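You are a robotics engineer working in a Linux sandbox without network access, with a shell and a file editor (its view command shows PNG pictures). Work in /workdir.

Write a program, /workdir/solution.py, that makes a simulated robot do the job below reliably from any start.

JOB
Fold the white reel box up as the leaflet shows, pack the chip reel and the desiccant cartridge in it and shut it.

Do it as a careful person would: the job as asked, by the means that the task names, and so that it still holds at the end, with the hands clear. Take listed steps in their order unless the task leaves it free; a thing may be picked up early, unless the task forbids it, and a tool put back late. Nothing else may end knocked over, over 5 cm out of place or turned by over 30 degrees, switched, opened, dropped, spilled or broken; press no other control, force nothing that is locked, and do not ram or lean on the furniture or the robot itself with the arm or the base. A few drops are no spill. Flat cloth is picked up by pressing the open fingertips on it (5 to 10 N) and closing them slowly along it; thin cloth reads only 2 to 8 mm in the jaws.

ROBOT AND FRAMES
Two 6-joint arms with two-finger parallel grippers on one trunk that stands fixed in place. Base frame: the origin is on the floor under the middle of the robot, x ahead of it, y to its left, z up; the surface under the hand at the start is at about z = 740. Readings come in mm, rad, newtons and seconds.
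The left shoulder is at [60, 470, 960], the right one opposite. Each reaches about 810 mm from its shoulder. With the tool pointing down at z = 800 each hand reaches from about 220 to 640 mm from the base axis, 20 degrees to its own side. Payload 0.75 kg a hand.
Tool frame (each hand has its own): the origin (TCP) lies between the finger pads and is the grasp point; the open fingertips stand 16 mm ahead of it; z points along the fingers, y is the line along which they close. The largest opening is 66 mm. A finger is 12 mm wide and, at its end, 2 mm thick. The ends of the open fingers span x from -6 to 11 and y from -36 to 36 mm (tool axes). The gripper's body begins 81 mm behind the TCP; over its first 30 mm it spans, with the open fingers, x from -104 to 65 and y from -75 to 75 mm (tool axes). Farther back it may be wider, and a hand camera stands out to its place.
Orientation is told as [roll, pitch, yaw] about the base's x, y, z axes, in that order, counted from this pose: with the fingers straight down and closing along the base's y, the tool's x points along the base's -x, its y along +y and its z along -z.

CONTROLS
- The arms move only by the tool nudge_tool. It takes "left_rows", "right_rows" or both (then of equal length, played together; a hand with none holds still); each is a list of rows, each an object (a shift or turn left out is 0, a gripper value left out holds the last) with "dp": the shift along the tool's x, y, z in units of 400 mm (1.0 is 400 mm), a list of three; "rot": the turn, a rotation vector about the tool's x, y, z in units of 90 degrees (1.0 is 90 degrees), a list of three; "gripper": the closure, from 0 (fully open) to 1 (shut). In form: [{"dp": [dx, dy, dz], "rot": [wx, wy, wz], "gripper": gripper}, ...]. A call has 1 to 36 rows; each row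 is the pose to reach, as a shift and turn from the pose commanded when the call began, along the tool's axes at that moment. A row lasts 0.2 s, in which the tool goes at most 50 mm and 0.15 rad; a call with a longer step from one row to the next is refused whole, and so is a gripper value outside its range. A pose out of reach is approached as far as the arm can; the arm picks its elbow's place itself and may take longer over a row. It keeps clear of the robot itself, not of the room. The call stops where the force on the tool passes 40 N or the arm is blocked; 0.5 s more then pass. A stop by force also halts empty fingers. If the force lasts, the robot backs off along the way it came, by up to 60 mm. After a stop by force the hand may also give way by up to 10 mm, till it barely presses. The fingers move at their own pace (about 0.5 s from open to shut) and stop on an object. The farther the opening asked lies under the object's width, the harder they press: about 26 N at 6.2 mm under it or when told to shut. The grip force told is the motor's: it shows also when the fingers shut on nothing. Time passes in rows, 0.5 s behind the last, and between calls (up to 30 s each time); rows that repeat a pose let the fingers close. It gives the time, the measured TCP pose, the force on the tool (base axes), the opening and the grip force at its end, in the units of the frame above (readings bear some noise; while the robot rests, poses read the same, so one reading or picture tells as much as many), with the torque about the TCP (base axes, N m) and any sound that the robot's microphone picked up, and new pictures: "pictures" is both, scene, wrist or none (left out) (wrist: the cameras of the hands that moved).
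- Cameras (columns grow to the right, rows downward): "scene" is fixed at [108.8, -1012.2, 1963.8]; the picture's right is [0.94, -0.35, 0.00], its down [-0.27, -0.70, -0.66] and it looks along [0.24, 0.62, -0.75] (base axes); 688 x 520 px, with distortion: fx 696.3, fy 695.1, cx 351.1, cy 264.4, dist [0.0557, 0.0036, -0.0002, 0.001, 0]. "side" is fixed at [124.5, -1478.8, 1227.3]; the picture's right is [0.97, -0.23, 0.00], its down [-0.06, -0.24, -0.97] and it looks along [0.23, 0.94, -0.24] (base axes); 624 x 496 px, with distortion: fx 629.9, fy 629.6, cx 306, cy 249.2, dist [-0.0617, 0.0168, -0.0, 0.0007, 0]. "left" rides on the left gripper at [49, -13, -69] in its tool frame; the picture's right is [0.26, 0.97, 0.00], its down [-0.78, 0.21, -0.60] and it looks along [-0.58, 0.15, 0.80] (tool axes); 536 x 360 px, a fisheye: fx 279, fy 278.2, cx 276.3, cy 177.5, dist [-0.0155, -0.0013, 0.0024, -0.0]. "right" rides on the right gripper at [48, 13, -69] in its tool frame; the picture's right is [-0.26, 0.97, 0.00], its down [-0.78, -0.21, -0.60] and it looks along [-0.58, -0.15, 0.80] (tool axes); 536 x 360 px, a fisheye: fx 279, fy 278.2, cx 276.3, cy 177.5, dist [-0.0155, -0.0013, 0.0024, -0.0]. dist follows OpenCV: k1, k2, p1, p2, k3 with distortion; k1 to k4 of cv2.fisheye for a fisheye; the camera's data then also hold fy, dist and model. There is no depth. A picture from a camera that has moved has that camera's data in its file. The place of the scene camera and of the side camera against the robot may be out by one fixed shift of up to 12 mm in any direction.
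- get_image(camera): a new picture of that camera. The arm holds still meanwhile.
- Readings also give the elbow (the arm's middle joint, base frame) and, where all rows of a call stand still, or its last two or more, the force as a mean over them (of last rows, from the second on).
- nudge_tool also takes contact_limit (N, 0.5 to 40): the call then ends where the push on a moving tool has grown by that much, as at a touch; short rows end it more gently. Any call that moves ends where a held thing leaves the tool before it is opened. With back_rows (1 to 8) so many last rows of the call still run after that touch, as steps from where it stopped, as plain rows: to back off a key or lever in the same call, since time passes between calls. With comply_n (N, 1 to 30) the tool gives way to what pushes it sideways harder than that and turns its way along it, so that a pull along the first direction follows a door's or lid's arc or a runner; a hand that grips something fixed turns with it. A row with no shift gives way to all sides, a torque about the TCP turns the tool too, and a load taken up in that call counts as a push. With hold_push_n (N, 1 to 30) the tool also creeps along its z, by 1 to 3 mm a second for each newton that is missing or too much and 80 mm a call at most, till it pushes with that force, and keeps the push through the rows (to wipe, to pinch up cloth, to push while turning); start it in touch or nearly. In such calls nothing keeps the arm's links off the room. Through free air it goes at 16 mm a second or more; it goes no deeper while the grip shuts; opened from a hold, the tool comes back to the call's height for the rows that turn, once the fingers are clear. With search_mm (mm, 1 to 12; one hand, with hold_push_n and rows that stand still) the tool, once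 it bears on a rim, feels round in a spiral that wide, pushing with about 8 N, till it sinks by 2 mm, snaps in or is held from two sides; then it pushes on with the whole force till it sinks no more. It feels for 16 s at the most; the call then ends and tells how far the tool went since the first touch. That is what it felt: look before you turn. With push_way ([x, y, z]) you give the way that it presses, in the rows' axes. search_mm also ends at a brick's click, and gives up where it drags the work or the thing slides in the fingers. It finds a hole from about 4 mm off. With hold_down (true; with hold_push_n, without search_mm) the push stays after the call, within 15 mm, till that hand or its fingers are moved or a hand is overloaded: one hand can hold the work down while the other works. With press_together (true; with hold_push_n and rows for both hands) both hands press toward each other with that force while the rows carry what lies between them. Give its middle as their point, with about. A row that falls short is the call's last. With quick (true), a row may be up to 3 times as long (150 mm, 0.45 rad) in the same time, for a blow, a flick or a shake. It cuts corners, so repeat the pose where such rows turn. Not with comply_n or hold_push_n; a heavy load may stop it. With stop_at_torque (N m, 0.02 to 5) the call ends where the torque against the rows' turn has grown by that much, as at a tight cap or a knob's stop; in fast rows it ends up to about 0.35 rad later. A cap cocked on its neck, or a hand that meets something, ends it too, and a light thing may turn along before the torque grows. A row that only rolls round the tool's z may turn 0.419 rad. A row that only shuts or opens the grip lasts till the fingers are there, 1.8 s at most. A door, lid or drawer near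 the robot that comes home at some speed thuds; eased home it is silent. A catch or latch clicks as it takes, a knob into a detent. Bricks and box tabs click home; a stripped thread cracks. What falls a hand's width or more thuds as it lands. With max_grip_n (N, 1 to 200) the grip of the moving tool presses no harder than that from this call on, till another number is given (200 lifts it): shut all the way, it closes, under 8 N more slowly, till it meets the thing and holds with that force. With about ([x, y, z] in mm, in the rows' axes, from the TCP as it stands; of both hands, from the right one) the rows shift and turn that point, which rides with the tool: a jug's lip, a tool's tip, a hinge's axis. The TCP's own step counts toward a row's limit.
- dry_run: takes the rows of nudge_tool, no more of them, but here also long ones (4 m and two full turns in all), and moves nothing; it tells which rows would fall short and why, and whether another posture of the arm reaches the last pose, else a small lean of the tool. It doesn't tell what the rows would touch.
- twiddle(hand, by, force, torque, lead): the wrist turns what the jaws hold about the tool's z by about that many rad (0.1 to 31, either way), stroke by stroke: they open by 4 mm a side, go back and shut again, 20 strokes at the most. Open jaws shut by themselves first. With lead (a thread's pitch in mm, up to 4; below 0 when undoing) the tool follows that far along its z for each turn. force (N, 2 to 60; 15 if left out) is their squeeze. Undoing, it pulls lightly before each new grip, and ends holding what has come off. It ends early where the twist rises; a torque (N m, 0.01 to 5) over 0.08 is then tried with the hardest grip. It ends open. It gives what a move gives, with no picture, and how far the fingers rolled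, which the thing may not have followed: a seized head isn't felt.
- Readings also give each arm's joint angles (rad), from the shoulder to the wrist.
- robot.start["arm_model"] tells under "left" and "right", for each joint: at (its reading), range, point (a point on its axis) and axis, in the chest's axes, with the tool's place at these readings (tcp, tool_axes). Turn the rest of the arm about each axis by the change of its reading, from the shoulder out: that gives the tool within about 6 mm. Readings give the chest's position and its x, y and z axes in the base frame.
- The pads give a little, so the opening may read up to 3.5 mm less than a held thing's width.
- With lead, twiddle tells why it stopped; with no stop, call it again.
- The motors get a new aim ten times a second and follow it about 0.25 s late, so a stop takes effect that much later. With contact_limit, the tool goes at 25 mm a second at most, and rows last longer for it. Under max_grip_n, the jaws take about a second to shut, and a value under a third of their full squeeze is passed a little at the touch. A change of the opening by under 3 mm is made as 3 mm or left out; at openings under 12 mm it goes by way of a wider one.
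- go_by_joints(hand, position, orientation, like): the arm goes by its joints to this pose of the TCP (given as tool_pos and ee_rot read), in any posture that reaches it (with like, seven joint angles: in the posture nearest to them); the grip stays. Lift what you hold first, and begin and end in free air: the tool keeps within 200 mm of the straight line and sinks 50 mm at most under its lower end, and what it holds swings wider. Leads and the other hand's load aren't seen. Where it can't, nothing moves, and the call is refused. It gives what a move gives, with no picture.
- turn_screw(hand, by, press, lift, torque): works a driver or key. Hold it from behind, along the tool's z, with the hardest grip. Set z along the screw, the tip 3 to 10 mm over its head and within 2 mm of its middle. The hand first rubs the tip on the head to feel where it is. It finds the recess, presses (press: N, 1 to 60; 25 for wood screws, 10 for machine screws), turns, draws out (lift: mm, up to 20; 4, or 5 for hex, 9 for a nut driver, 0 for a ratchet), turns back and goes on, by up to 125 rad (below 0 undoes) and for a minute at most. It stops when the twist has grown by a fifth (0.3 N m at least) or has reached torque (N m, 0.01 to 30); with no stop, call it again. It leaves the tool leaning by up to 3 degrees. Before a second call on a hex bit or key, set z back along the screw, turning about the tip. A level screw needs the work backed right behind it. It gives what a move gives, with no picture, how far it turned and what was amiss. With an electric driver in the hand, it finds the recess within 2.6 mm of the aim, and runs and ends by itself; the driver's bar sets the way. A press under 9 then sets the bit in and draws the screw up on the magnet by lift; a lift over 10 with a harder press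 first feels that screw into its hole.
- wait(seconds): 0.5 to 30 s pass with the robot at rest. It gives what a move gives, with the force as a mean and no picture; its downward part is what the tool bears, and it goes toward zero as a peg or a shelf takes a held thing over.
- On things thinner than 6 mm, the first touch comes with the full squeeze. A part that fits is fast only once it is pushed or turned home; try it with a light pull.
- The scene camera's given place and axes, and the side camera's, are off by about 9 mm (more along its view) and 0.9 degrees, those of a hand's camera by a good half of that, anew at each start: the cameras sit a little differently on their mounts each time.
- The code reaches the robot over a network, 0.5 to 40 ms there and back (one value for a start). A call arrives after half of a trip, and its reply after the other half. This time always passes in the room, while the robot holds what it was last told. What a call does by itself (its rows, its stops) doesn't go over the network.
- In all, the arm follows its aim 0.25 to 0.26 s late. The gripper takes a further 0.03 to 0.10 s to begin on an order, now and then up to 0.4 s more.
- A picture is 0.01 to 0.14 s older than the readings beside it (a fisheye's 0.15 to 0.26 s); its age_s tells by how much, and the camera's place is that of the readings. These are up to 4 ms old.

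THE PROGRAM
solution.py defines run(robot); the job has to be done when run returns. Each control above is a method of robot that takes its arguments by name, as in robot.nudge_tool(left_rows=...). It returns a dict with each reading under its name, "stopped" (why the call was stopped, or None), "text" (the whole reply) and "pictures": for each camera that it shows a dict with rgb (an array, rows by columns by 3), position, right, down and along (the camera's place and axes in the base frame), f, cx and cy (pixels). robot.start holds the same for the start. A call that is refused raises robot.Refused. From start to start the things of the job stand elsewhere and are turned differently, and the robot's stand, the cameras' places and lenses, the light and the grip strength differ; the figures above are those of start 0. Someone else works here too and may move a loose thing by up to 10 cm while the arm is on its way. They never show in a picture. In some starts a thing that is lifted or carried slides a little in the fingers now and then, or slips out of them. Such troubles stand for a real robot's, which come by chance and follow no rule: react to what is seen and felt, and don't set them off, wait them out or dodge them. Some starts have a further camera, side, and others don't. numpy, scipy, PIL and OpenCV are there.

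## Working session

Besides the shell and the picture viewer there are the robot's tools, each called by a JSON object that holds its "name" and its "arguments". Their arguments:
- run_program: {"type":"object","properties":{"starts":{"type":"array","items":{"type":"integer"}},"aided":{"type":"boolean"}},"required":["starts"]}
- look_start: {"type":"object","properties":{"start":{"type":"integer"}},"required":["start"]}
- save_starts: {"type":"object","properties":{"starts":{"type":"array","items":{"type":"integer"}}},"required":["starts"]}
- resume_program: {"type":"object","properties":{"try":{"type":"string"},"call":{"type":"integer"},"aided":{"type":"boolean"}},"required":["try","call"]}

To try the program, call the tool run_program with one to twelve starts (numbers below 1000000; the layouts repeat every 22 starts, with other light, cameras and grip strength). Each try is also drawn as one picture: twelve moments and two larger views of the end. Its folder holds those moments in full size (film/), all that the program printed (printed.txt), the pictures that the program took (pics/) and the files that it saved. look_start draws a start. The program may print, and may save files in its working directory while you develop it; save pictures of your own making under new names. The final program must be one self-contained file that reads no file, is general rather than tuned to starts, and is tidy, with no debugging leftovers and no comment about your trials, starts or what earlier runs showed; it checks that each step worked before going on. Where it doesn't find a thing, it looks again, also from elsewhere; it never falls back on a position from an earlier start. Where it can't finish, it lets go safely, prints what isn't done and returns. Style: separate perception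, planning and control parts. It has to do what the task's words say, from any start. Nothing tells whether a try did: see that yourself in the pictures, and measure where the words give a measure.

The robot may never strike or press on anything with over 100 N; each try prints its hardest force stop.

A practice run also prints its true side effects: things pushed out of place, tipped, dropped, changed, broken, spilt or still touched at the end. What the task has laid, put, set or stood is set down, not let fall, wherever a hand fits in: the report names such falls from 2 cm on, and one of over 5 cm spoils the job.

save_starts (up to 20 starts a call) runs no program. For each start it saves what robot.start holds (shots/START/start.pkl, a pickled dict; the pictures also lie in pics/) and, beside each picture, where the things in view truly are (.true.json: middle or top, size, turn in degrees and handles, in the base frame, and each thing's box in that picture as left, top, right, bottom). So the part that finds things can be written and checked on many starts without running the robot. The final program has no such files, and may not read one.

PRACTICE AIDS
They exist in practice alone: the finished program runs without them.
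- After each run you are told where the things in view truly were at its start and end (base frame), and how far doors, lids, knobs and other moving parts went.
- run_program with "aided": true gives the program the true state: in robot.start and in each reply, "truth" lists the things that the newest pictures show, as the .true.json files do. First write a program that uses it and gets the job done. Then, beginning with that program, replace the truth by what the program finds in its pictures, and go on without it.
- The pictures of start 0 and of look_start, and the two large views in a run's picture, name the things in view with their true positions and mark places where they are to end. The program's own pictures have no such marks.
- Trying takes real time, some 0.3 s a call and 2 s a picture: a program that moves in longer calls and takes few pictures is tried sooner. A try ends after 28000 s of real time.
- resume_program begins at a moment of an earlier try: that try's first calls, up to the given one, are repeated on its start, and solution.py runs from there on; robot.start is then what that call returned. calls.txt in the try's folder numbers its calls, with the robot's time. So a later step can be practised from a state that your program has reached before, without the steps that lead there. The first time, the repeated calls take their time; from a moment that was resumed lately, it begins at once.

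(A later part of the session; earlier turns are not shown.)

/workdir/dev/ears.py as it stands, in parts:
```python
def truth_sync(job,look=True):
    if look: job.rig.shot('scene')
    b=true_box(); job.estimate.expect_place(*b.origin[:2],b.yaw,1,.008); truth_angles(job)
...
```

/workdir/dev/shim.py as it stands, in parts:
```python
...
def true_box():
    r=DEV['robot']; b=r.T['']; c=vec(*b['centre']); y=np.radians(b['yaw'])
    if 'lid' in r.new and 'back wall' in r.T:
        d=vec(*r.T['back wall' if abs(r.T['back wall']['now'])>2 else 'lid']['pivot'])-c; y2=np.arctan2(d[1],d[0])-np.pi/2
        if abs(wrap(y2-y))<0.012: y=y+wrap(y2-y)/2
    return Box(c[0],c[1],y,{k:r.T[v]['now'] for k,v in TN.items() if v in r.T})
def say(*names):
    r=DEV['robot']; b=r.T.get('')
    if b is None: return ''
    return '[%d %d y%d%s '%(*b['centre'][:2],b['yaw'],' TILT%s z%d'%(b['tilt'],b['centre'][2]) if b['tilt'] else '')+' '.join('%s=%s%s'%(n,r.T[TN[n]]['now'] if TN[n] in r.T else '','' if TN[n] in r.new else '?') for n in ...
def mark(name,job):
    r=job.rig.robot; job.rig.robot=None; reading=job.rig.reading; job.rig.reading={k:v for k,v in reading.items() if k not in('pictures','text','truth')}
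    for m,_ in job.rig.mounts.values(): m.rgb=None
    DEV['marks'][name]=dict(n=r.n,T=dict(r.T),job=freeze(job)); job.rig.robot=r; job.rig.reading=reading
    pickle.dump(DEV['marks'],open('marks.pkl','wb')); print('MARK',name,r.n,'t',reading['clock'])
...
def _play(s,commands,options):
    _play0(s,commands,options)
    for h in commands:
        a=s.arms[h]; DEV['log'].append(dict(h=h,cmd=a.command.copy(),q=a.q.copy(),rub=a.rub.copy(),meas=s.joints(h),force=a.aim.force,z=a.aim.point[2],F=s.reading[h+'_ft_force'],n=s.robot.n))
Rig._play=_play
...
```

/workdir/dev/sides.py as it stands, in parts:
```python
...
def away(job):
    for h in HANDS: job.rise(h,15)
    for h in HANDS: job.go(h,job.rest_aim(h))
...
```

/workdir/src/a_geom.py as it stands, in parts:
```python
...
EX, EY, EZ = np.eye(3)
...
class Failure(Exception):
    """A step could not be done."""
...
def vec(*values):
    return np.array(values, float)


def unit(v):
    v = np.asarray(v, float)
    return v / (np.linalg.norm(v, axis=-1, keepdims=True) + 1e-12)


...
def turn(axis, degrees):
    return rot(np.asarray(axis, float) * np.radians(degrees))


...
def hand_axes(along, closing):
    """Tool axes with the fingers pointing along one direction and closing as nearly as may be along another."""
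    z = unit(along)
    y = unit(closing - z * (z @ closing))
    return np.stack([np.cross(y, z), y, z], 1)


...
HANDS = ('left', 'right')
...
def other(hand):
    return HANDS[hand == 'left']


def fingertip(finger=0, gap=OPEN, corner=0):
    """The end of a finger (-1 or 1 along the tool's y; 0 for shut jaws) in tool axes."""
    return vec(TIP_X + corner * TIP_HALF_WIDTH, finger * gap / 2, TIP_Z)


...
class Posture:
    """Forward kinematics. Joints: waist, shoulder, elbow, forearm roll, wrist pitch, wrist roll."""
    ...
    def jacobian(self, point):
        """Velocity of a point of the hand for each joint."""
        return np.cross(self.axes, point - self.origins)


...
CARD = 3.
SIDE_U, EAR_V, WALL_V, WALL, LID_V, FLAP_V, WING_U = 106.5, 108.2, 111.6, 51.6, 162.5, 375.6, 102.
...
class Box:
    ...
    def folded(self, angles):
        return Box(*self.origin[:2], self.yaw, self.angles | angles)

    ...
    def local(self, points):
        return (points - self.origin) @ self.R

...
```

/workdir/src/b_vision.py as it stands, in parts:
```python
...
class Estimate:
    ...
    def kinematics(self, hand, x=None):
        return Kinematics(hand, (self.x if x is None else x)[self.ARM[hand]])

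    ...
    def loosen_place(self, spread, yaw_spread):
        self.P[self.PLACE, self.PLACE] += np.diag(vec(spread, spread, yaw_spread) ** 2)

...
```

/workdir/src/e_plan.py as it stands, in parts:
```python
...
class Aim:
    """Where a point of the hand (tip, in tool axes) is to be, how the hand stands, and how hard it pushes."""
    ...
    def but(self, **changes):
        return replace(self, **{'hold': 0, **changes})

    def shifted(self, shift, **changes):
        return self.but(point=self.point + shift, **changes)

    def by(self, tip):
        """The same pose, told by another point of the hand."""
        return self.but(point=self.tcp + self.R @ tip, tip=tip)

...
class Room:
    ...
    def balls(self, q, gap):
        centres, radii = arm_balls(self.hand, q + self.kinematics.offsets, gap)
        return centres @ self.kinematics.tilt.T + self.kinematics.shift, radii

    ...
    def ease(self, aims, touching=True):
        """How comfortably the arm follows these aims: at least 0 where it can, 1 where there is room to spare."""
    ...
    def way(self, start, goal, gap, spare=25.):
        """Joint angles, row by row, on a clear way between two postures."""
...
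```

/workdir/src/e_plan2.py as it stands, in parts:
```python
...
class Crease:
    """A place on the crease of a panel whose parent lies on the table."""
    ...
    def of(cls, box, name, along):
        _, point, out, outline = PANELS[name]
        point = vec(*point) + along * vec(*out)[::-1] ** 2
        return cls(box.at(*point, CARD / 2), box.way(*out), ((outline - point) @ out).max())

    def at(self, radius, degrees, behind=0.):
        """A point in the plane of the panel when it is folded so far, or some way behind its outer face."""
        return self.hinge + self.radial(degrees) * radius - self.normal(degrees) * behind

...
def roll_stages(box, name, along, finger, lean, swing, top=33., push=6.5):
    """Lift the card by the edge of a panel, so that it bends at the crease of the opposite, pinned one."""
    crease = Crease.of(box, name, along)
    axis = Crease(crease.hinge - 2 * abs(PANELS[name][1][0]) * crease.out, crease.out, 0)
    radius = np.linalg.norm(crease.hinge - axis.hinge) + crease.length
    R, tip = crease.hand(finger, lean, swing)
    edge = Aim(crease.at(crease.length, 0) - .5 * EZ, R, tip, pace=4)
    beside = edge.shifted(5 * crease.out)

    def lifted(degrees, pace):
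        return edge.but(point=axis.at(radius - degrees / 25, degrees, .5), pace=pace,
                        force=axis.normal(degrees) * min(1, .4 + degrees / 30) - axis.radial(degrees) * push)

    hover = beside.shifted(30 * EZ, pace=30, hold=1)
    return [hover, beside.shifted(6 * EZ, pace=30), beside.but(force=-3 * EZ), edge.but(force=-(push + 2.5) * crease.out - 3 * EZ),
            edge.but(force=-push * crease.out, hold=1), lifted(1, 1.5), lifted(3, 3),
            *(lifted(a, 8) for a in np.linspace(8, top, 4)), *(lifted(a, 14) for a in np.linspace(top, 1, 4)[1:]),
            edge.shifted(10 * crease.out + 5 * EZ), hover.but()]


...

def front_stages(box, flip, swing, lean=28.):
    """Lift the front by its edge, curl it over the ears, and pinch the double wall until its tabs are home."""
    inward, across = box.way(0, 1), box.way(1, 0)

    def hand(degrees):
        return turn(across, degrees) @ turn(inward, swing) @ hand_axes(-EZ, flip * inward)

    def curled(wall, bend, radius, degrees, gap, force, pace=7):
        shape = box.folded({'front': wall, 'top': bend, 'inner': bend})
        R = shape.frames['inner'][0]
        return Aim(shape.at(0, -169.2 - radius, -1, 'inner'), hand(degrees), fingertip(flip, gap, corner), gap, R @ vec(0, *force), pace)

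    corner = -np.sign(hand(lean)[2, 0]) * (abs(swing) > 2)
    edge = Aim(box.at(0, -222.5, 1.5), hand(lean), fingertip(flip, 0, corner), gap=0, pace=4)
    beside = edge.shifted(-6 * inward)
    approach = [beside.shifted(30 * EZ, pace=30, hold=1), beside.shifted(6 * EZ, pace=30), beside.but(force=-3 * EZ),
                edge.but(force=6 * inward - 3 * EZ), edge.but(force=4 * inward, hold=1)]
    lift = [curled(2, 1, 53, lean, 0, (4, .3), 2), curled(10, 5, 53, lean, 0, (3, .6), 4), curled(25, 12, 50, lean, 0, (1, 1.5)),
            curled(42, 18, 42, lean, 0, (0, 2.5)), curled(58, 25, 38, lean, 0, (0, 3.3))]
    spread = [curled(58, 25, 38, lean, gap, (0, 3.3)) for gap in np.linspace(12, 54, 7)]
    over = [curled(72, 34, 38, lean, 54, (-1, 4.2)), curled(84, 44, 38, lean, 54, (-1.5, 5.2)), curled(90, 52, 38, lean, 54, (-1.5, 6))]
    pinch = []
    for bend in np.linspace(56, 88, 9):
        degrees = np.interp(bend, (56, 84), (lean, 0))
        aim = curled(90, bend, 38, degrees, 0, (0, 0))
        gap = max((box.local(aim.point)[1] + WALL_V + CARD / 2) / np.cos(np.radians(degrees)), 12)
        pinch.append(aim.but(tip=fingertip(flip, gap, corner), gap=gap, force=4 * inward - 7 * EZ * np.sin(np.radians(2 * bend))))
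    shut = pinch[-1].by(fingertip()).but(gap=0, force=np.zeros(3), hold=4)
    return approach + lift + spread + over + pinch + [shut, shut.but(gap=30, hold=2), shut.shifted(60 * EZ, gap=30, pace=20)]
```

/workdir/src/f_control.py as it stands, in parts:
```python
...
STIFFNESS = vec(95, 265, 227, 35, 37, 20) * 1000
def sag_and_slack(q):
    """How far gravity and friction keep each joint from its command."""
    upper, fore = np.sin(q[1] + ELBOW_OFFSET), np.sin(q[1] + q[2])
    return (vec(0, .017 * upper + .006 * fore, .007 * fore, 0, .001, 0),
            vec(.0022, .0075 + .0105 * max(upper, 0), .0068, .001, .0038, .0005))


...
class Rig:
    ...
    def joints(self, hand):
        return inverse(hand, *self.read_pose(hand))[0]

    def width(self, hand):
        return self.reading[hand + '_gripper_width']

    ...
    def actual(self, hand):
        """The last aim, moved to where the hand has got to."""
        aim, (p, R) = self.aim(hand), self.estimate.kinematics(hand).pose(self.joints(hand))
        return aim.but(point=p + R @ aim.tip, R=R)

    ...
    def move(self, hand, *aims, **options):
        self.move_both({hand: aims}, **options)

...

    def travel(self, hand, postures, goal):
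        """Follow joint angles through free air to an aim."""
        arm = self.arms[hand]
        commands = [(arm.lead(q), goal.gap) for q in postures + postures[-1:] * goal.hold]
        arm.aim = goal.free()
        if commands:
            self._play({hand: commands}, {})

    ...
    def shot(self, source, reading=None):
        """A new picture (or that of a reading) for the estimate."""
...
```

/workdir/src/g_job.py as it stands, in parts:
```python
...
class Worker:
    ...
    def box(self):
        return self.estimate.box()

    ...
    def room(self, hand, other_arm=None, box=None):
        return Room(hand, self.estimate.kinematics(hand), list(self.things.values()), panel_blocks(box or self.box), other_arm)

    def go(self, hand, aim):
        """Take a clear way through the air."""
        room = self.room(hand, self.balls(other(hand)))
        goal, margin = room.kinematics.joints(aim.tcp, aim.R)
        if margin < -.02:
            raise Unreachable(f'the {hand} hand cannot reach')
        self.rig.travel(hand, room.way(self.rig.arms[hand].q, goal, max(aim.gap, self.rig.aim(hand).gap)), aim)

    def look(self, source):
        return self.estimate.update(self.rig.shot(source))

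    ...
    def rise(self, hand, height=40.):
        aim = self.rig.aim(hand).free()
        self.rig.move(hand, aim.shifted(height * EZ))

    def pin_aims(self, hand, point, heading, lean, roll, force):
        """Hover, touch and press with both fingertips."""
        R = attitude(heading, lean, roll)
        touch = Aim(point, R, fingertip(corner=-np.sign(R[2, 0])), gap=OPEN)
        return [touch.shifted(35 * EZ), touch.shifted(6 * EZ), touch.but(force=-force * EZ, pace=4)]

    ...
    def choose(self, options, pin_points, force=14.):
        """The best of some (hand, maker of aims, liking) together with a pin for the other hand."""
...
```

{"name": "resume_program", "arguments": {"try": "027_start17", "call": 158, "aided": true}}

```text
start 17: the program ran to its end; ended at 375 s after 34 calls; force stops 0; side effects: none; picture: runs/028_start17/film.png
truly, at the start (base frame, mm): white reel box middle [413.0, 61.0, 741.0], turned -21.0 degrees; chip reel middle [626.0, -257.0, 835.0], turned 32.0 degrees; white reel box inside top [414.0, 63.0, 743.0], turned -21.0 degrees; desiccant cartridge middle [373.0, 518.0, 748.0], turned 145.0 degrees; white reel box left back ear middle [339.0, 236.0, 741.0], turned to 0.0 degrees (shut 90.0, open 0.0); white reel box back wall middle [462.0, 189.0, 741.0], turned to -0.0 degrees (shut 90.0, open 0.0); white reel box left side middle [290.0, 108.0, 741.0], turned to 0.0 degrees (shut 90.0, open 0.0); white reel box left lid wing middle [396.0, 360.0, 741.0], turned to 0.0 degrees (shut 90.0, open 0.0); white reel box lid middle [509.0, 312.0, 741.0], turned to 0.0 degrees (shut 90.0, open 0.0); white reel box right back ear middle [585.0, 142.0, 741.0], turned to 0.0 degrees (shut 90.0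, open 0.0); white reel box right side middle [537.0, 14.0, 741.0], turned to 0.0 degrees (shut 90.0, open 0.0); white reel box left front ear middle [241.0, -20.0, 741.0], turned to -0.0 degrees (shut 90.0, open 0.0); white reel box right lid wing middle [625.0, 272.0, 741.0], turned to 0.0 degrees (shut 90.0, open 0.0); white reel box front wall middle [364.0, -67.0, 741.0], turned to -0.0 degrees (shut 90.0, open 0.0); white reel box lid flap middle [555.0, 432.0, 741.0], turned to 0.0 degrees (shut 90.0, open 0.0); white reel box wall top middle [354.0, -94.0, 741.0], turned to -0.0 degrees (shut 90.0, open 0.0)
truly, at the end (base frame, mm): white reel box middle [418.0, 52.0, 741.0], turned -22.0 degrees; chip reel middle [626.0, -257.0, 835.0], turned 32.0 degrees; white reel box inside top [419.0, 53.0, 743.0], turned -22.0 degrees; desiccant cartridge middle [373.0, 518.0, 748.0], turned 145.0 degrees; white reel box left back ear middle [378.0, 190.0, 775.0], turned to 80.7 degrees (shut 90.0, open 0.0); white reel box left lid wing middle [408.0, 351.0, 742.0], turned to 1.3 degrees (shut 90.0, open 0.0); white reel box lid middle [520.0, 301.0, 742.0], turned to -0.0 degrees (shut 90.0, open 0.0); white reel box left side middle [311.0, 96.0, 765.0], turned to 69.1 degrees (shut 90.0, open 0.0); white reel box inner wall middle [345.0, -128.0, 742.0], turned to -0.0 degrees (shut 90.0, open 0.0); white reel box back wall middle [470.0, 179.0, 742.0], turned to 0.0 degrees (shut 90.0, open 0.0); white reel box wall top middle [355.0, -102.0, 742.0], turned to -0.0 degrees (shut 90.0, open 0.0); white reel box right front ear middle [458.0, -88.0, 776.0], turned to 77.4 degrees (shut 90.0, open 0.0); white reel box lid flap middle [568.0, 419.0, 742.0], turned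 to 0.0 degrees (shut 90.0, open 0.0); white reel box front wall middle [366.0, -75.0, 742.0], turned to 0.0 degrees (shut 90.0, open 0.0); white reel box right back ear middle [545.0, 122.0, 776.0], turned to 79.7 degrees (shut 90.0, open 0.0); white reel box left front ear middle [294.0, -19.0, 776.0], turned to 81.4 degrees (shut 90.0, open 0.0)
truly, parts that move: white reel box left back ear turns from 90 (shut) to 0 (open) degrees: 0 at the start, -8.6 to 157 on the way, 80.7 at the end; white reel box back wall turns from 90 (shut) to 0 (open) degrees: -0 at the start, -0 to -0 on the way, 0 at the end; white reel box left side turns from 90 (shut) to 0 (open) degrees: 0 at the start, 0 to 92.2 on the way, 69.1 at the end; white reel box left lid wing turns from 90 (shut) to 0 (open) degrees: 0 at the start, 0 to 1.4 on the way, 1.3 at the end; white reel box lid turns from 90 (shut) to 0 (open) degrees: 0 at the start, 0 to 0 on the way, -0 at the end; white reel box right back ear turns from 90 (shut) to 0 (open) degrees: 0 at the start, -8.7 to 158.5 on the way, 79.7 at the end; white reel box right side turns from 90 (shut) to 0 (open) degrees: 0 at the start, 0 to 92 on the way, 66.9 at the end; white reel box left front ear turns from 90 (shut) to 0 (open) degrees: -0 at the start, -8.6 to 161.1 on the way, 81.4 at the end
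front 0.32 right {'flip': 1, 'swing': 15}
2 [-228.5    7.5] [-1.  -1.7 -0.9] g0/0 [-1.7 -3.8  3.8] [418 52 y-22 front=0.0 top=-0.0 inner=-0.0 front ear+=77.4 side+=66.9] []
3 [-228.5    1.5] [ 0.1 -1.2  0.4] g0/0 [ -3.2 -11.9  18.6] [418 52 y-22 front=0.0 top=-0.0 inner=-0.0 front ear+=77.4 side+=66.9] []
5 [-222.5    1.5] [0.6 3.6 1.6] g0/0 [-1.9 -5.2  3.9] [418 52 y-22 front=0.0 top=-0.0 inner=-0.0 front ear+=77.4 side+=66.9] []
7 [-218.9   27.8] [1.6 5.4 2.6] g0/0 [ 1.8  3.4 -6.1] [418 52 y-22 front=0.0 top=-0.0 inner=-0.0 front ear+=77.4 side+=66.9] []
8 [-197.8   63.1] [-0.2  0.6  0.7] g0/0 [ 0.1  0.4 -5.9] [418 52 y-22 front=0.0 top=-0.0 inner=-0.0 front ear+=77.4 side+=66.9] []
10 [-130.1   88.2] [-0.3  1.9 -2.4] g0/0 [-3.4 -7.5  2. ] [418 52 y-22 front=0.0 top=-0.0 inner=-0.0 front ear+=77.4 side+=66.9] []
17 [-130.1   88.2] [-0.8  1.7 -0.6] g54/54 [ 5.   9.  -4.2] [418 52 y-22 front=0.0 top=-0.0 inner=-0.0 front ear+=77.4 side+=66.9] []
18 [-98.1  82.7] [-1.8 -0.4 -3.7] g54/54 [-2.8 -8.2  2.3] [418 51 y-22 front=0.0 top=-0.0 inner=-0.0 front ear+=77.4 side+=66.9] []
19 [-75.7  65.2] [-0.3 -4.  -9.9] g54/54 [-2.9 -7.1  3.4] [418 51 y-22 front=0.0 top=-0.0 inner=-0.0 front ear+=77.4 side+=66.9] []
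20 [-69.   49.8] [ -2.5  -7.6 -13.8] g54/54 [-2.8 -6.7  4.2] [418 51 y-22 front=0.0 top=-0.0 inner=-0.0 front ear+=77.4 side+=66.9] []
22 [-71.8  39. ] [-2.4 -1.8 -8.7] g45/45 [-3.5 -8.3  2.1] [418 51 y-22 front=0.0 top=-0.0 inner=-0.0 front ear+=77.4 side+=66.9] []
24 [-77.4  29.4] [-1.6  1.1 -6.2] g37/37 [-2.8 -9.7  2.8] [418 51 y-22 front=0.0 top=-0.0 inner=-0.0 front ear+=77.4 side+=66.9] []
26 [-85.2  21.8] [-1.8  3.4 -3.2] g28/28 [ -3.7 -10.6   2.8] [418 51 y-22 front=0.0 top=-0.0 inner=-0.0 front ear+=77.4 side+=66.9] []
29 [-100.    15.1] [-1.2  7.2  3.5] g13/13 [ 1.1 -1.4 -2.8] [418 51 y-22 front=0.0 top=-0.0 inner=-0.0 front ear+=77.4 side+=66.9] []
30 [-106.5   16.4] [0.1 1.4 2.5] g0/0 [ 3.6  9.5 -4.5] [419 51 y-22 front=0.0 top=-0.0 inner=-0.0 front ear+=77.4 side+=66.9] []
32 [-106.5   76.4] [-0.7 -0.8 -0.6] g30/30 [-0.2  1.2 -5.1] [419 51 y-22 front=0.0 top=-0.0 inner=-0.0 front ear+=77.4 side+=66.9] []
{'side+': 66.9, 'side-': 69.1, 'back ear+': 79.7, 'back ear-': 80.7, 'front ear+': 77.4, 'front ear-': 81.4, 'front': 0.0, 'top': -0.0, 'inner': -0.0, 'back': 0.0, 'lid': -0.0, 'wing+': 1.4, 'wing-': 1.3, 'flap': 0.0}
MARK front 192 t 375.2
```

```bash
cd /workdir; python3 - <<'E'
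s=open('src/e_plan2.py').read()
i=s.index('def front_stages')
s=s[:i]+'''def front_shape(box, wall, bend):
    return box.folded({'front': wall, 'top': bend, 'inner': bend})


def curl_stages(box, finger, lean, swing, push=5.):
    """Lift the front by its edge and curl it up, so that it stays raised."""
    out = box.way(0, -1)
    R, tip = Crease.of(box, 'front', 0).hand(finger, lean, swing)
    edge = Aim(box.at(0, -221, 1), R, tip, pace=4)
    beside = edge.shifted(5 * out)

    def curled(wall, bend, radius, force, pace=7):
        shape = front_shape(box, wall, bend)
        return Aim(shape.at(0, -169.2 - radius, 0, 'inner'), R, tip, force=shape.frames['inner'][0] @ vec(0, *force), pace=pace)

    curl = [curled(2, 1, 52, (push, .3), 2), curled(10, 5, 52, (push - 1, .6), 4), curled(25, 12, 51, (2, 1.5)),
            curled(42, 18, 44, (0, 2.5)), curled(58, 25, 38, (0, 3.3)), curled(72, 34, 38, (-1, 4.2)), curled(82, 40, 38, (-1.5, 5))]
    back = [aim.but(force=np.zeros(3), pace=15) for aim in curl[-2:1:-1]]
    return [beside.shifted(30 * EZ, pace=30, hold=1), beside.shifted(6 * EZ, pace=30), beside.but(force=-4 * EZ),
            edge.but(force=-(push + 2.5) * out - 4 * EZ), edge.but(force=-push * out, hold=1), *curl, *back,
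            back[-1].shifted(70 * EZ, pace=25)]


def tuck_stages(box, finger, swing, lean=25.):
    """Push the raised inner wall over the ears with one finger, and pinch the double wall until its tabs are home."""
    inward, across = box.way(0, 1), box.way(1, 0)

    def hand(degrees):
        return turn(across, degrees) @ turn(inward, swing) @ hand_axes(-EZ, finger * inward)

    def curled(wall, bend, degrees, gap, force):
        shape = front_shape(box, wall, bend)
        return Aim(shape.at(0, -207, -1, 'inner'), hand(degrees), fingertip(finger, gap), gap, shape.frames['inner'][0] @ vec(0, *force), 7)

    over = [curled(wall, bend, lean, 54, force) for wall, bend, force in
            ((58, 25, (0, 2)), (72, 34, (-1, 4)), (84, 44, (-1.5, 5.2)), (90, 52, (-1.5, 6)))]
    beside = over[0].but(point=box.at(0, -221, 0, 'inner') - 14 * inward - 10 * EZ, force=np.zeros(3), pace=20)
    pinch = []
    for bend in np.linspace(56, 88, 9):
        degrees = np.interp(bend, (56, 84), (lean, 0))
        aim = curled(90, bend, degrees, 0, (0, 0))
        gap = max((box.local(aim.point)[1] + WALL_V + CARD / 2) / np.cos(np.radians(degrees)), 12)
        pinch.append(aim.but(tip=fingertip(finger, gap), gap=gap, force=4 * inward - 7 * EZ * np.sin(np.radians(2 * bend))))
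    shut = pinch[-1].by(fingertip()).but(gap=0, force=np.zeros(3), hold=4)
    return [beside.shifted(30 * EZ, pace=30), beside, *over, *pinch, shut, shut.but(gap=30, hold=2), shut.shifted(60 * EZ, gap=30, pace=20)]
'''
open('src/e_plan2.py','w').write(s)
E
cat > dev/w6.py <<'E'
import re
def sounds(job): return re.findall(r'[^.;\n]*(?:click|thud|sound)[^.;\n]*',job.rig.reading.get('text',''))
def steps(job,h,A,js,names,shots=()):
    i=0
    for j in (*js,len(A)):
        try: job.rig.move(h,*A[i:j])
        finally:
            if j in shots: job.rig.shot(other(h)); job.rig.shot('scene')
            print(j,job.box.local(A[j-1].point),job.box.local(job.rig.actual(h).point)-job.box.local(A[j-1].point),'g%.0f/%.0f'%(A[j-1].gap,job.rig.width(h)),(vec(*job.rig.reading[h+'_ft_force'])@job.box.R).round(),say(*names),sounds(job) or ''); i=j
def front(job):
    opts=[(h,partial(curl_stages,finger=f,lean=10,swing=sw),-abs(sw)/200) for h in HANDS for f in(1,-1) for sw in(0,15,-15)]
    e,h,make,pin=job.choose(opts,lambda m:[job.box.at(0,v,CARD) for v in(40,70)]); print('curl %.2f'%e,h,make.keywords)
    job.pin(other(h),pin); job.go(h,make(job.box)[0]); job.estimate.loosen_place(1.5,.01); job.look(h)
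    steps(job,h,make(job.box),(3,5,7,10,12),('front','top','inner')); job.rig.shot(h); truth_sync(job,False); mark('curled',job)
    opts=[(job.room(h,job.balls(other(h))).ease(tuck_stages(job.box,f,sw))-abs(sw)/200,f,sw) for f in(1,-1) for sw in(0,15,-15,30,-30)]; e,f,sw=max(opts); print('tuck %.2f'%e,f,sw)
    A=tuck_stages(job.box,f,sw); job.go(h,A[0]); job.rig.shot(h)
    steps(job,h,A,(3,4,5,6,8,10,12,15,16),('front','top','inner','front ear+','side+'),(6,10,16))
    job.rise(other(h)); away(job)
def trial(robot,job):
    front(job); truth_sync(job); print(true_box().angles); mark('front',job)
E
dev/mk "pre sides ears w6" 027_start17 ears; python3 dev/fake.py 17 2>&1 | cut -c1-110 | grep -E "curl|tuck|Err|line"
```

```text
call 158
curl 0.49 right {'finger': 1, 'lean': 10, 'swing': -15}
MARK curled 167 t 358.0
tuck 0.26 1 15
```

{"name": "resume_program", "arguments": {"try": "027_start17", "call": 158, "aided": true}}

```text
start 17: the program ran to its end; ended at 347 s after 6 calls; force stops 1, the hardest at 40 N; side effects: ship box is still touched; picture: runs/029_start17/film.png
truly, at the start (base frame, mm): white reel box middle [413.0, 61.0, 741.0], turned -21.0 degrees; chip reel middle [626.0, -257.0, 835.0], turned 32.0 degrees; white reel box inside top [414.0, 63.0, 743.0], turned -21.0 degrees; desiccant cartridge middle [373.0, 518.0, 748.0], turned 145.0 degrees; white reel box left back ear middle [339.0, 236.0, 741.0], turned to 0.0 degrees (shut 90.0, open 0.0); white reel box back wall middle [462.0, 189.0, 741.0], turned to -0.0 degrees (shut 90.0, open 0.0); white reel box left side middle [290.0, 108.0, 741.0], turned to 0.0 degrees (shut 90.0, open 0.0); white reel box left lid wing middle [396.0, 360.0, 741.0],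 turned to 0.0 degrees (shut 90.0, open 0.0); white reel box lid middle [509.0, 312.0, 741.0], turned to 0.0 degrees (shut 90.0, open 0.0); white reel box right back ear middle [585.0, 142.0, 741.0], turned to 0.0 degrees (shut 90.0, open 0.0); white reel box right side middle [537.0, 14.0, 741.0], turned to 0.0 degrees (shut 90.0, open 0.0); white reel box left front ear middle [241.0, -20.0, 741.0], turned to -0.0 degrees (shut 90.0, open 0.0); white reel box right lid wing middle [625.0, 272.0, 741.0], turned to 0.0 degrees (shut 90.0, open 0.0); white reel box front wall middle [364.0, -67.0, 741.0], turned to -0.0 degrees (shut 90.0, open 0.0); white reel box lid flap middle [555.0, 432.0, 741.0], turned to 0.0 degrees (shut 90.0, open 0.0); white reel box wall top middle [354.0, -94.0, 741.0], turned to -0.0 degrees (shut 90.0, open 0.0)
truly, at the end (base frame, mm): white reel box middle [418.0, 52.0, 741.0], turned -22.0 degrees; chip reel middle [626.0, -257.0, 835.0], turned 32.0 degrees; white reel box inside top [419.0, 53.0, 743.0], turned -22.0 degrees; desiccant cartridge middle [373.0, 518.0, 748.0], turned 145.0 degrees; white reel box inner wall middle [345.0, -129.0, 742.0], turned to -0.0 degrees (shut 90.0, open 0.0); white reel box wall top middle [356.0, -102.0, 742.0], turned to -0.0 degrees (shut 90.0, open 0.0); white reel box front wall middle [366.0, -76.0, 742.0], turned to 0.0 degrees (shut 90.0, open 0.0); white reel box back wall middle [469.0, 179.0, 741.0], turned to 0.0 degrees (shut 90.0, open 0.0); white reel box left back ear middle [377.0, 190.0, 775.0], turned to 80.7 degrees (shut 90.0, open 0.0); white reel box right back ear middle [544.0, 123.0, 776.0], turned to 79.7 degrees (shut 90.0, open 0.0); white reel box left front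 ear middle [294.0, -19.0, 776.0], turned to 81.4 degrees (shut 90.0, open 0.0); white reel box right front ear middle [459.0, -88.0, 776.0], turned to 77.4 degrees (shut 90.0, open 0.0); white reel box left side middle [311.0, 95.0, 765.0], turned to 69.1 degrees (shut 90.0, open 0.0); white reel box right side middle [526.0, 8.0, 765.0], turned to 66.9 degrees (shut 90.0, open 0.0); white reel box lid middle [519.0, 301.0, 742.0], turned to -0.0 degrees (shut 90.0, open 0.0); white reel box left lid wing middle [407.0, 351.0, 742.0], turned to 1.3 degrees (shut 90.0, open 0.0)
truly, parts that move: white reel box left back ear turns from 90 (shut) to 0 (open) degrees: 0 at the start, 0 to 80.7 on the way, 80.7 at the end; white reel box back wall turns from 90 (shut) to 0 (open) degrees: -0 at the start, -0 to -0 on the way, 0 at the end; white reel box left side turns from 90 (shut) to 0 (open) degrees: 0 at the start, 0 to 69.1 on the way, 69.1 at the end; white reel box left lid wing turns from 90 (shut) to 0 (open) degrees: 0 at the start, 0 to 1.3 on the way, 1.3 at the end; white reel box lid turns from 90 (shut) to 0 (open) degrees: 0 at the start, 0 to 0 on the way, -0 at the end; white reel box right back ear turns from 90 (shut) to 0 (open) degrees: 0 at the start, 0 to 79.7 on the way, 79.7 at the end; white reel box right side turns from 90 (shut) to 0 (open) degrees: 0 at the start, 0 to 66.9 on the way, 66.9 at the end; white reel box left front ear turns from 90 (shut) to 0 (open) degrees: -0 at the start, -0 to 81.4 on the way, 81.4 at the end
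curl 0.49 right {'finger': 1, 'lean': 10, 'swing': -15}
3 [   0. -226.    1.] [ 0.6 -4.3  0.2] g66/66 [ -3. -10.  17.] [418 52 y-22 front=0.0 top=-0.0 inner=-0.0] 
5 [   0. -221.    1.] [ 1.8 -4.   0.2] g66/66 [0. 2. 1.] [418 52 y-22 front=0.0 top=-0.0 inner=-0.0] 
e(job.box),(3,5,7,10,12),('front','top','inner')); job.rig.shot(h); truth_sync(job,False); mark('curled',job)
    ~~~~~^^^^^^^^^^^^^^^^^^^^^^^^^^^^^^^^^^^^^^^^^^^^^^^^^^^^^^^^^^^
  File "solution.py", line 1346, in steps
    try: job.rig.move(h,*A[i:j])
         ~~~~~~~~~~~~^^^^^^^^^^^
  File "solution.py", line 1060, in move
    self.move_both({hand: aims}, **options)
    ~~~~~~~~~~~~~~^^^^^^^^^^^^^^^^^^^^^^^^^
  File "solution.py", line 1074, in move_both
    self._play(commands, options)
    ~~~~~~~~~~^^^^^^^^^^^^^^^^^^^
  File "solution.py", line 1258, in _play
    _play0(s,commands,options)
    ~~~~~~^^^^^^^^^^^^^^^^^^^^
  File "solution.py", line 1101, in _play
    raise Stopped(self.reading['stopped'])
<run_path>.Stopped: stopped in row 4 (right hand): the force on the tool passed its limit at 40 N (the readings are from after the stop); the commanded pose is now the measured one
```

```bash
cd /workdir; python3 - <<'E'
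exec(open('/workdir/dev/lib.py').read())
np.set_printoptions(precision=1)
def wrench(h,q,cmd):
    P=Posture(h,q); J=np.c_[P.jacobian(P.p),P.axes]; return -np.linalg.solve(J,STIFFNESS*(cmd-q-(-sag_and_slack(q)[0])))[:3]
for run in('029_start17','028_start17'):
    S,L=pickle.load(open(f'runs/{run}/rec.pkl','rb'))
    for l in L[2:8]:
        h=l['h']; print(h,np.degrees(l['q']),'rub',l['rub'],'err mrad',(l['meas']-l['q'])*1000,'F',vec(*l['F']),'pred',wrench(h,l['meas'],l['cmd']))
l=L[3]; P=Posture('right',l['q']); J=P.jacobian(P.p+16*P.R[:,2]); C=J.T@(J/STIFFNESS[:,None]); print(np.linalg.inv(C).round(2).tolist())
Jf=np.c_[P.jacobian(P.p),P.axes]; print(np.linalg.solve(Jf,np.diag(STIFFNESS*sag_and_slack(l['q'])[1]))[:3].T)
E
```

```text
right [  41.5   31.5  100.5   26.8   49.2 -134.2] rub [ 1.  1. -1.  1. -1. -1.] err mrad [-1.6 -1.   8.3 -6.2 -7.5  2.4] F [-4.1 -4.5  2.8] pred [-19.1 -17.7   8.2]
right [  41.5   35.4  100.6   28.5   45.6 -136.5] rub [ 1.   1.  -0.2  1.  -1.  -1. ] err mrad [ -4.2  -2.1   4.1 -10.    9.3  13.7] F [-6.7 -8.6 16.6] pred [ -9.6 -10.2  16.6]
right [ 33.6  25.6 120.6  62.2  34.    0.6] rub [ 1.  1.  1.  1. -1. -1.] err mrad [-1.5 -2.8  8.  -6.8  2.6  1.2] F [1.9 0.4 3.2] pred [-6.1 -6.  14.2]
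right [ 35.2  28.4 123.5  72.4  29.9  -7.5] rub [ 1.  1. -1.  1. -1. -1.] err mrad [ -0.7   1.3  -0.2 -15.9   4.6   5.7] F [-3.1 -2.8  3.8] pred [-5.8 -6.8 14.8]
right [ 35.2  29.4 123.3  74.   29.6  -9.3] rub [ 1.  1. -1.  1. -1. -1.] err mrad [ -1.2  -2.6   1.  -12.4   1.3   4.8] F [-7.8 -9.6 18.6] pred [-8.5 -8.5 20.6]
right [ 35.7  29.9 122.2  73.1  29.6  -7.8] rub [ 1.   1.  -1.  -1.  -0.9  1. ] err mrad [  3.5   0.3 -10.9 -11.1   0.9  20.1] F [-3.9 -4.   3.9] pred [-0.9 -3.3 14.8]
right [ 36.   25.7 121.9  65.8  31.2   0.9] rub [ 1. -1. -1. -1.  1.  1.] err mrad [  1.8   0.3  -7.4  24.1  -3.9 -19.4] F [ 3.   2.4 -6.1] pred [  0.5  -0.1 -16.6]
right [ 37.6  22.2 117.4  55.4  34.6  14.6] rub [ 1. -1. -1. -1.  1.  1.] err mrad [  3.1  -4.4   6.   10.5 -11.1  -5.2] F [ 0.2  0.3 -5.9] pred [ -8.2  -6.  -10.1]
[[0.56, 0.52, -0.55], [0.52, 1.49, -1.22], [-0.55, -1.22, 2.07]]
[[ -0.4   0.5  -0. ]
 [  5.1   3.6 -11.7]
 [ -5.   -3.5   0.5]
 [ -0.1  -0.   -0.2]
 [  0.2  -0.1   0.1]
 [  0.    0.    0.1]]
```

```bash
cd /workdir; cat > dev/an10.py <<'E'
exec(open('/workdir/dev/lib.py').read())
np.set_printoptions(precision=2)
for run in sys.argv[1:]:
    S,L=pickle.load(open(f'runs/{run}/rec.pkl','rb'))
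    for h in HANDS:
        R=[l for l in L if l['h']==h]
        if len(R)<12: continue
        tau=np.array([-Posture(h,l['meas']).jacobian(Posture(h,l['meas']).p)@vec(*l['F'])/1000 for l in R]); d=np.array([l['cmd']-l['meas'] for l in R]); sag=np.array([sag_and_slack(l['q'])[0] for l in R]); sl=np.array([sag_and_slack(l['q'])[1] for l in R]); rub=np.array([l['rub'] for l in R]); free=np.array([not np.any(l['force']) and l['z']>760 for l in R])
        for j in(0,1,2):
            A=np.c_[d[:,j],sag[:,j],rub[:,j]*sl[:,j],np.ones(len(R))]; c=np.linalg.lstsq(A,tau[:,j],rcond=None)[0]; A2=A[:,[0,1,3]]; c2=np.linalg.lstsq(A2,tau[:,j],rcond=None)[0]
            e=np.array([l['meas']-l['q'] for l in R])[free,j]*1000; r=rub[free,j]
            print(run,h,j,len(R),'tau~d,sag,slack,1',c,'rms %.2f'%np.std(tau[:,j]-A@c),'| no slack',c2,'rms %.2f'%np.std(tau[:,j]-A2@c2),'| err + %.1f±%.1f - %.1f±%.1f'%(e[r>.9].mean(),e[r>.9].std(),e[r<-.9].mean(),e[r<-.9].std()),'tau %.1f %.1f'%(tau[free,j][r>.9].mean(),tau[free,j][r<-.9].mean()))
E
python3 dev/an10.py 026_start17 026_start12 027_start17 2>&1 | cut -c5-
```

```text
start17 left 0 33 tau~d,sag,slack,1 [55.9  -0.   64.31 -0.04] rms 0.34 | no slack [63.01  0.   -0.06] rms 0.36 | err + 1.2±2.9 - -2.3±2.0 tau 0.1 -0.1
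start17 left 1 33 tau~d,sag,slack,1 [ 276.99   77.43 -153.78    3.08] rms 1.09 | no slack [178.42  -7.11   2.78] rms 1.44 | err + 2.3±3.4 - 3.9±3.7 tau 0.8 -1.6
start17 left 2 33 tau~d,sag,slack,1 [196.65 838.28  78.93  -3.22] rms 1.26 | no slack [ 225.39 1011.22   -4.07] rms 1.31 | err + 2.8±4.4 - 1.7±6.0 tau 1.9 -1.6
start17 right 0 33 tau~d,sag,slack,1 [ 86.52   0.   -44.06   0.07] rms 0.78 | no slack [84.5   0.    0.05] rms 0.78 | err + -1.5±3.4 - 0.9±3.4 tau 0.1 -0.1
start17 right 1 33 tau~d,sag,slack,1 [ 305.78  186.47 -233.99    2.52] rms 1.21 | no slack [174.15 112.54   2.36] rms 2.12 | err + 3.8±2.7 - 4.2±3.6 tau -0.4 -1.2
start17 right 2 33 tau~d,sag,slack,1 [  145.18 -1702.22   221.02    12.9 ] rms 1.75 | no slack [  200.37 -1269.05    10.78] rms 2.20 | err + 1.2±5.6 - -0.7±8.0 tau 2.3 -2.2
start12 left 0 32 tau~d,sag,slack,1 [83.22  0.    4.32 -0.14] rms 0.53 | no slack [83.57  0.   -0.14] rms 0.53 | err + -0.5±4.3 - -1.8±2.0 tau 0.1 0.0
start12 left 1 32 tau~d,sag,slack,1 [ 255.58  141.36 -166.36    2.56] rms 1.08 | no slack [148.37  84.51   2.02] rms 1.52 | err + 4.3±2.0 - 4.2±2.9 tau 0.4 -1.2
start12 left 2 32 tau~d,sag,slack,1 [ 157.69 -152.6   125.27    2.55] rms 1.06 | no slack [ 208.6  -259.27    3.59] rms 1.25 | err + -1.2±5.2 - 1.2±4.1 tau 2.2 -1.7
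start12 right 0 33 tau~d,sag,slack,1 [ 68.72  -0.   -96.57   0.01] rms 0.39 | no slack [58.56  0.   -0.04] rms 0.42 | err + 0.5±2.1 - 1.8±3.2 tau -0.1 -0.0
start12 right 1 33 tau~d,sag,slack,1 [ 281.64   91.46 -170.1     2.96] rms 0.87 | no slack [176.44  11.74   2.54] rms 1.34 | err + 3.5±1.8 - 4.4±4.0 tau 0.8 -1.5
start12 right 2 33 tau~d,sag,slack,1 [150.71 256.04 118.01  -0.57] rms 1.16 | no slack [199.52 298.51  -0.58] rms 1.30 | err + 2.7±4.2 - 1.1±5.8 tau 1.8 -1.5
start17 left 0 26 tau~d,sag,slack,1 [ 49.58   0.   -27.04   0.01] rms 0.43 | no slack [46.68  0.    0.03] rms 0.44 | err + -1.1±3.9 - -1.2±3.6 tau 0.1 0.2
start17 left 1 26 tau~d,sag,slack,1 [ 260.92   21.73 -135.97    3.8 ] rms 1.49 | no slack [171.87 -29.46   3.21] rms 1.74 | err + 1.9±6.5 - 4.0±5.4 tau 0.6 -2.1
start17 left 2 26 tau~d,sag,slack,1 [ 131.76 -110.25  129.1     1.8 ] rms 1.24 | no slack [192.23 144.25   0.44] rms 1.32 | err + -2.5±3.7 - 1.9±6.6 tau 1.9 -1.7
start17 right 0 26 tau~d,sag,slack,1 [23.3 -0.  30.5  0. ] rms 0.32 | no slack [28.67  0.    0.02] rms 0.32 | err + 1.0±4.3 - 1.7±6.5 tau 0.1 -0.1
start17 right 1 26 tau~d,sag,slack,1 [ 309.54  176.45 -234.03    1.74] rms 1.01 | no slack [146.65 -10.66   1.94] rms 1.65 | err + -0.1±3.2 - 2.9±2.3 tau 0.4 -1.8
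start17 right 2 26 tau~d,sag,slack,1 [187.84 430.34 170.19  -0.78] rms 1.12 | no slack [255.15 774.97  -2.59] rms 1.41 | err + 7.1±5.0 - 0.8±5.2 tau 1.8 -1.6
```

```bash
cd /workdir; python3 - <<'E'
s=open('src/f_control.py').read()
s=s.replace("return (vec(0, .017 * upper + .006 * fore, .007 * fore, 0, .001, 0),","return (vec(0, .0035 + .017 * upper + .006 * fore, .001 + .007 * fore, 0, .001, 0),")
s=s.replace('''    def travel(self, hand, postures, goal):''','''    def push(self, hand, force, way):
        """Push from where the hand has got to, with the joints ready to move along a way."""
        arm, aim = self.arms[hand], self.actual(hand)
        arm.q, arm.aim = self.estimate.kinematics(hand).joints(aim.tcp - 3 * way, aim.R)[0], aim
        self.move(hand, aim.but(force=force))

    def travel(self, hand, postures, goal):''')
open('src/f_control.py','w').write(s)
s=open('src/g_job.py').read()
s=s.replace('''    def pin_aims(''','''    def meet_edge(self, hand, edge):
        """Slide a fingertip along the table until it bears on an edge; gives how far that is from the plan."""
        way, table = unit(edge.force), self.rig.actual(hand).point[2]
        last, extra = self.rig.actual(hand).point, 0.
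        for _ in range(6):
            self.rig.push(hand, edge.force + extra * way - (3 - extra / 2) * EZ, way)
            point = self.rig.actual(hand).point
            beyond, moved, last = (point - edge.point) @ way, (point - last) @ way, point
            print('   edge %.1f %.1f dz %.1f' % (beyond, moved, point[2] - table), vec(*self.rig.reading[hand + '_ft_force']))
            if beyond > 5 or point[2] > table + 2.2:
                raise Failure('the fingertip went over the edge')
            if moved < .8:
                if beyond > -2 or extra > 3:
                    break
                extra += 2
        return way * beyond + EZ * (point - edge.point)[2]

    def pin_aims(''')
open('src/g_job.py','w').write(s)
s=open('dev/shim.py').read()
s=s.replace("F=s.reading[h+'_ft_force'],","F=s.reading[h+'_ft_force'],M=s.reading[h+'_moment'],")
open('dev/shim.py','w').write(s)
s=open('src/e_plan2.py').read()
s=s.replace("""beside.but(force=-4 * EZ),
            edge.but(force=-(push + 2.5) * out - 4 * EZ), edge.but(force=-push * out, hold=1), *curl""","""beside.but(force=-3 * EZ),
            edge.but(force=-push * out), *curl""")
open('src/e_plan2.py','w').write(s)
s=open('dev/w6.py').read()
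s=s.replace("    steps(job,h,make(job.box),(3,5,7,10,12),('front','top','inner'));","    A=make(job.box); job.rig.move(h,*A[:3]); d=job.meet_edge(h,A[3]); print(d); A=[a.shifted(d) for a in A[3:]]; steps(job,h,A,(1,3,6,8),('front','top','inner'));")
open('dev/w6.py','w').write(s)
E
dev/mk "pre sides ears w6" 027_start17 ears; python3 dev/fake.py 17 2>&1 | cut -c1-110 | grep -E "curl|tuck|Err|line"
```

```text
call 158
curl 0.26 right {'finger': -1, 'lean': 10, 'swing': -15}
MARK curled 170 t 357.5
tuck 0.26 1 15
```

{"name": "resume_program", "arguments": {"try": "027_start17", "call": 158, "aided": true}}

```text
start 17: the program ran to its end; ended at 361 s after 17 calls; force stops 1, the hardest at 48 N; side effects: ship box is still touched; picture: runs/030_start17/film.png
truly, at the start (base frame, mm): white reel box middle [413.0, 61.0, 741.0], turned -21.0 degrees; chip reel middle [626.0, -257.0, 835.0], turned 32.0 degrees; white reel box inside top [414.0, 63.0, 743.0], turned -21.0 degrees; desiccant cartridge middle [373.0, 518.0, 748.0], turned 145.0 degrees; white reel box left back ear middle [339.0, 236.0, 741.0], turned to 0.0 degrees (shut 90.0, open 0.0); white reel box back wall middle [462.0, 189.0, 741.0], turned to -0.0 degrees (shut 90.0, open 0.0); white reel box left side middle [290.0, 108.0, 741.0], turned to 0.0 degrees (shut 90.0, open 0.0); white reel box left lid wing middle [396.0, 360.0, 741.0], turned to 0.0 degrees (shut 90.0, open 0.0); white reel box lid middle [509.0, 312.0, 741.0], turned to 0.0 degrees (shut 90.0, open 0.0); white reel box right back ear middle [585.0, 142.0, 741.0], turned to 0.0 degrees (shut 90.0, open 0.0); white reel box right side middle [537.0, 14.0, 741.0], turned to 0.0 degrees (shut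 90.0, open 0.0); white reel box left front ear middle [241.0, -20.0, 741.0], turned to -0.0 degrees (shut 90.0, open 0.0); white reel box right lid wing middle [625.0, 272.0, 741.0], turned to 0.0 degrees (shut 90.0, open 0.0); white reel box front wall middle [364.0, -67.0, 741.0], turned to -0.0 degrees (shut 90.0, open 0.0); white reel box lid flap middle [555.0, 432.0, 741.0], turned to 0.0 degrees (shut 90.0, open 0.0); white reel box wall top middle [354.0, -94.0, 741.0], turned to -0.0 degrees (shut 90.0, open 0.0)
truly, at the end (base frame, mm): white reel box middle [418.0, 52.0, 741.0], turned -22.0 degrees; chip reel middle [626.0, -257.0, 835.0], turned 32.0 degrees; white reel box inside top [419.0, 53.0, 743.0], turned -22.0 degrees; desiccant cartridge middle [373.0, 518.0, 748.0], turned 145.0 degrees; white reel box back wall middle [470.0, 179.0, 741.0], turned to 0.0 degrees (shut 90.0, open 0.0); white reel box inner wall middle [345.0, -128.0, 744.0], turned to -1.1 degrees (shut 90.0, open 0.0); white reel box left back ear middle [378.0, 190.0, 775.0], turned to 80.7 degrees (shut 90.0, open 0.0); white reel box wall top middle [356.0, -102.0, 744.0], turned to -1.5 degrees (shut 90.0, open 0.0); white reel box right back ear middle [545.0, 123.0, 776.0], turned to 79.7 degrees (shut 90.0, open 0.0); white reel box front wall middle [367.0, -75.0, 743.0], turned to 2.8 degrees (shut 90.0, open 0.0); white reel box left side middle [311.0, 95.0, 765.0], turned to 69.1 degrees (shut 90.0, open 0.0); white reel box right side middle [526.0, 8.0, 765.0], turned to 66.9 degrees (shut 90.0, open 0.0); white reel box right front ear middle [459.0, -88.0, 776.0], turned to 77.4 degrees (shut 90.0, open 0.0); white reel box left front ear middle [294.0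, -19.0, 776.0], turned to 81.4 degrees (shut 90.0, open 0.0); white reel box lid middle [519.0, 301.0, 742.0], turned to -0.0 degrees (shut 90.0, open 0.0); white reel box left lid wing middle [407.0, 351.0, 742.0], turned to 1.3 degrees (shut 90.0, open 0.0)
truly, parts that move: white reel box left back ear turns from 90 (shut) to 0 (open) degrees: 0 at the start, 0 to 80.7 on the way, 80.7 at the end; white reel box back wall turns from 90 (shut) to 0 (open) degrees: -0 at the start, -0 to -0 on the way, 0 at the end; white reel box left side turns from 90 (shut) to 0 (open) degrees: 0 at the start, 0 to 69.1 on the way, 69.1 at the end; white reel box left lid wing turns from 90 (shut) to 0 (open) degrees: 0 at the start, 0 to 1.3 on the way, 1.3 at the end; white reel box lid turns from 90 (shut) to 0 (open) degrees: 0 at the start, 0 to 0 on the way, -0 at the end; white reel box right back ear turns from 90 (shut) to 0 (open) degrees: 0 at the start, 0 to 79.7 on the way, 79.7 at the end; white reel box right side turns from 90 (shut) to 0 (open) degrees: 0 at the start, 0 to 66.9 on the way, 66.9 at the end; white reel box left front ear turns from 90 (shut) to 0 (open) degrees: -0 at the start, -0 to 81.4 on the way, 81.4 at the end
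curl 0.26 right {'finger': -1, 'lean': 10, 'swing': -15}
   edge -5.8 0.9 dz -0.2 [ -8.2 -10.9  11.9]
   edge 0.1 5.9 dz -0.1 [-5.7 -7.1  4. ]
   edge 0.5 0.3 dz -0.1 [ -6.8 -11.6  10.8]
[0.2 0.4 0.2]
1 [   0.  -220.5    1.2] [ 1.2  0.2 -0. ] g66/66 [ -6. -17.   7.] [418 52 y-22 front=0.0 top=-0.0 inner=-0.0] 
3 [   0.  -217.1   28.7] [ 1.3 -0.3 -2.9] g66/66 [-2. -6. -7.] [418 52 y-22 front=8.1 top=5.7 inner=5.0] 
6 [   0.  -128.7   88.1] [-0.9  3.6  0.3] g66/66 [ -4. -12.   1.] [418 52 y-22 front=2.8 top=-1.5 inner=-1.1] 
8 [ -0.  -79.1  71. ] [-0.5  1.1 -6.4] g66/66 [ -6. -15.   0.] [418 52 y-22 front=2.8 top=-1.5 inner=-1.1] 
13 [   0.  -197.2  134.8] [0.4 0.4 0.2] g66/66 [ 0.  2. -6.] [418 52 y-22 front=2.8 top=-1.5 inner=-1.1] 
MARK curled 172 t 358.3
tuck 0.26 1 15
3 [  -0.  -130.2   88. ] [  1.8 -99.7 -60.8] g54/54 [-0. -2.  6.] [418 52 y-22 front=2.8 top=-1.5 inner=-1.1 front ear+=77.4 side+=66.9] 
,(3,4,5,6,8,10,12,15,16),('front','top','inner','front ear+','side+'),(6,10,16))
    ~~~~~^^^^^^^^^^^^^^^^^^^^^^^^^^^^^^^^^^^^^^^^^^^^^^^^^^^^^^^^^^^^^^^^^^^^^^^^^^^^^^^^^^^^^^^^
  File "solution.py", line 1369, in steps
    try: job.rig.move(h,*A[i:j])
         ~~~~~~~~~~~~^^^^^^^^^^^
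  File "solution.py", line 1060, in move
    self.move_both({hand: aims}, **options)
    ~~~~~~~~~~~~~~^^^^^^^^^^^^^^^^^^^^^^^^^
  File "solution.py", line 1074, in move_both
    self._play(commands, options)
    ~~~~~~~~~~^^^^^^^^^^^^^^^^^^^
  File "solution.py", line 1281, in _play
    _play0(s,commands,options)
    ~~~~~~^^^^^^^^^^^^^^^^^^^^
  File "solution.py", line 1107, in _play
    raise Stopped(self.reading['stopped'])
<run_path>.Stopped: stopped in row 4 (right hand): the force on the tool passed its limit at 48 N (the readings are from after the stop); the commanded pose is now the measured one
```

```bash
cd /workdir; python3 - <<'E'
s=open('src/e_plan2.py').read()
a=s.index("    curl = [curled(2, 1, 52"); b=s.index("    back = [aim.but(force=np.zeros(3), pace=15)")
s=s[:a]+'''    def raised(wall, bend, under, force, pace):
        return Aim(front_shape(box, wall, bend).at(0, -221, 1, 'inner') - under * EZ, R, tip, force=-force * out + .3 * EZ, pace=pace)

    curl = [raised(1.5, 1, 0, push, 2), raised(5, 4, 0, push, 3), raised(11, 8.5, 1, 4.5, 4), raised(20, 15, 5, 4, 5), raised(30, 20, 10, 4, 6),
            curled(44, 24, 38, (0, 3.3)), curled(60, 30, 38, (0, 3.8)), curled(72, 35, 38, (-1, 4.2)), curled(82, 40, 38, (-1.5, 5))]
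'''+s[b:]
s=s.replace("for aim in curl[-2:1:-1]]","for aim in curl[-2:2:-1]]")
open('src/e_plan2.py','w').write(s)
s=open('dev/w6.py').read()
s=s.replace("(1,3,6,8),('front','top','inner'));","(3,4,5,6,7,8,10),('front','top','inner'));").replace("    opts=[(job.room(h","    assert job.box.angles['front']>15\n    opts=[(job.room(h")
open('dev/w6.py','w').write(s)
E
dev/mk "pre sides ears w6" 027_start17 ears; python3 dev/fake.py 17 2>&1 | cut -c1-110 | grep -E "curl|tuck|Err|line"
```

```text
call 158
curl 0.26 right {'finger': -1, 'lean': 10, 'swing': -15}
MARK curled 173 t 360.2
  File "solution.py", line 1299, in run
  File "solution.py", line 1387, in trial
  File "solution.py", line 1381, in front
AssertionError
```

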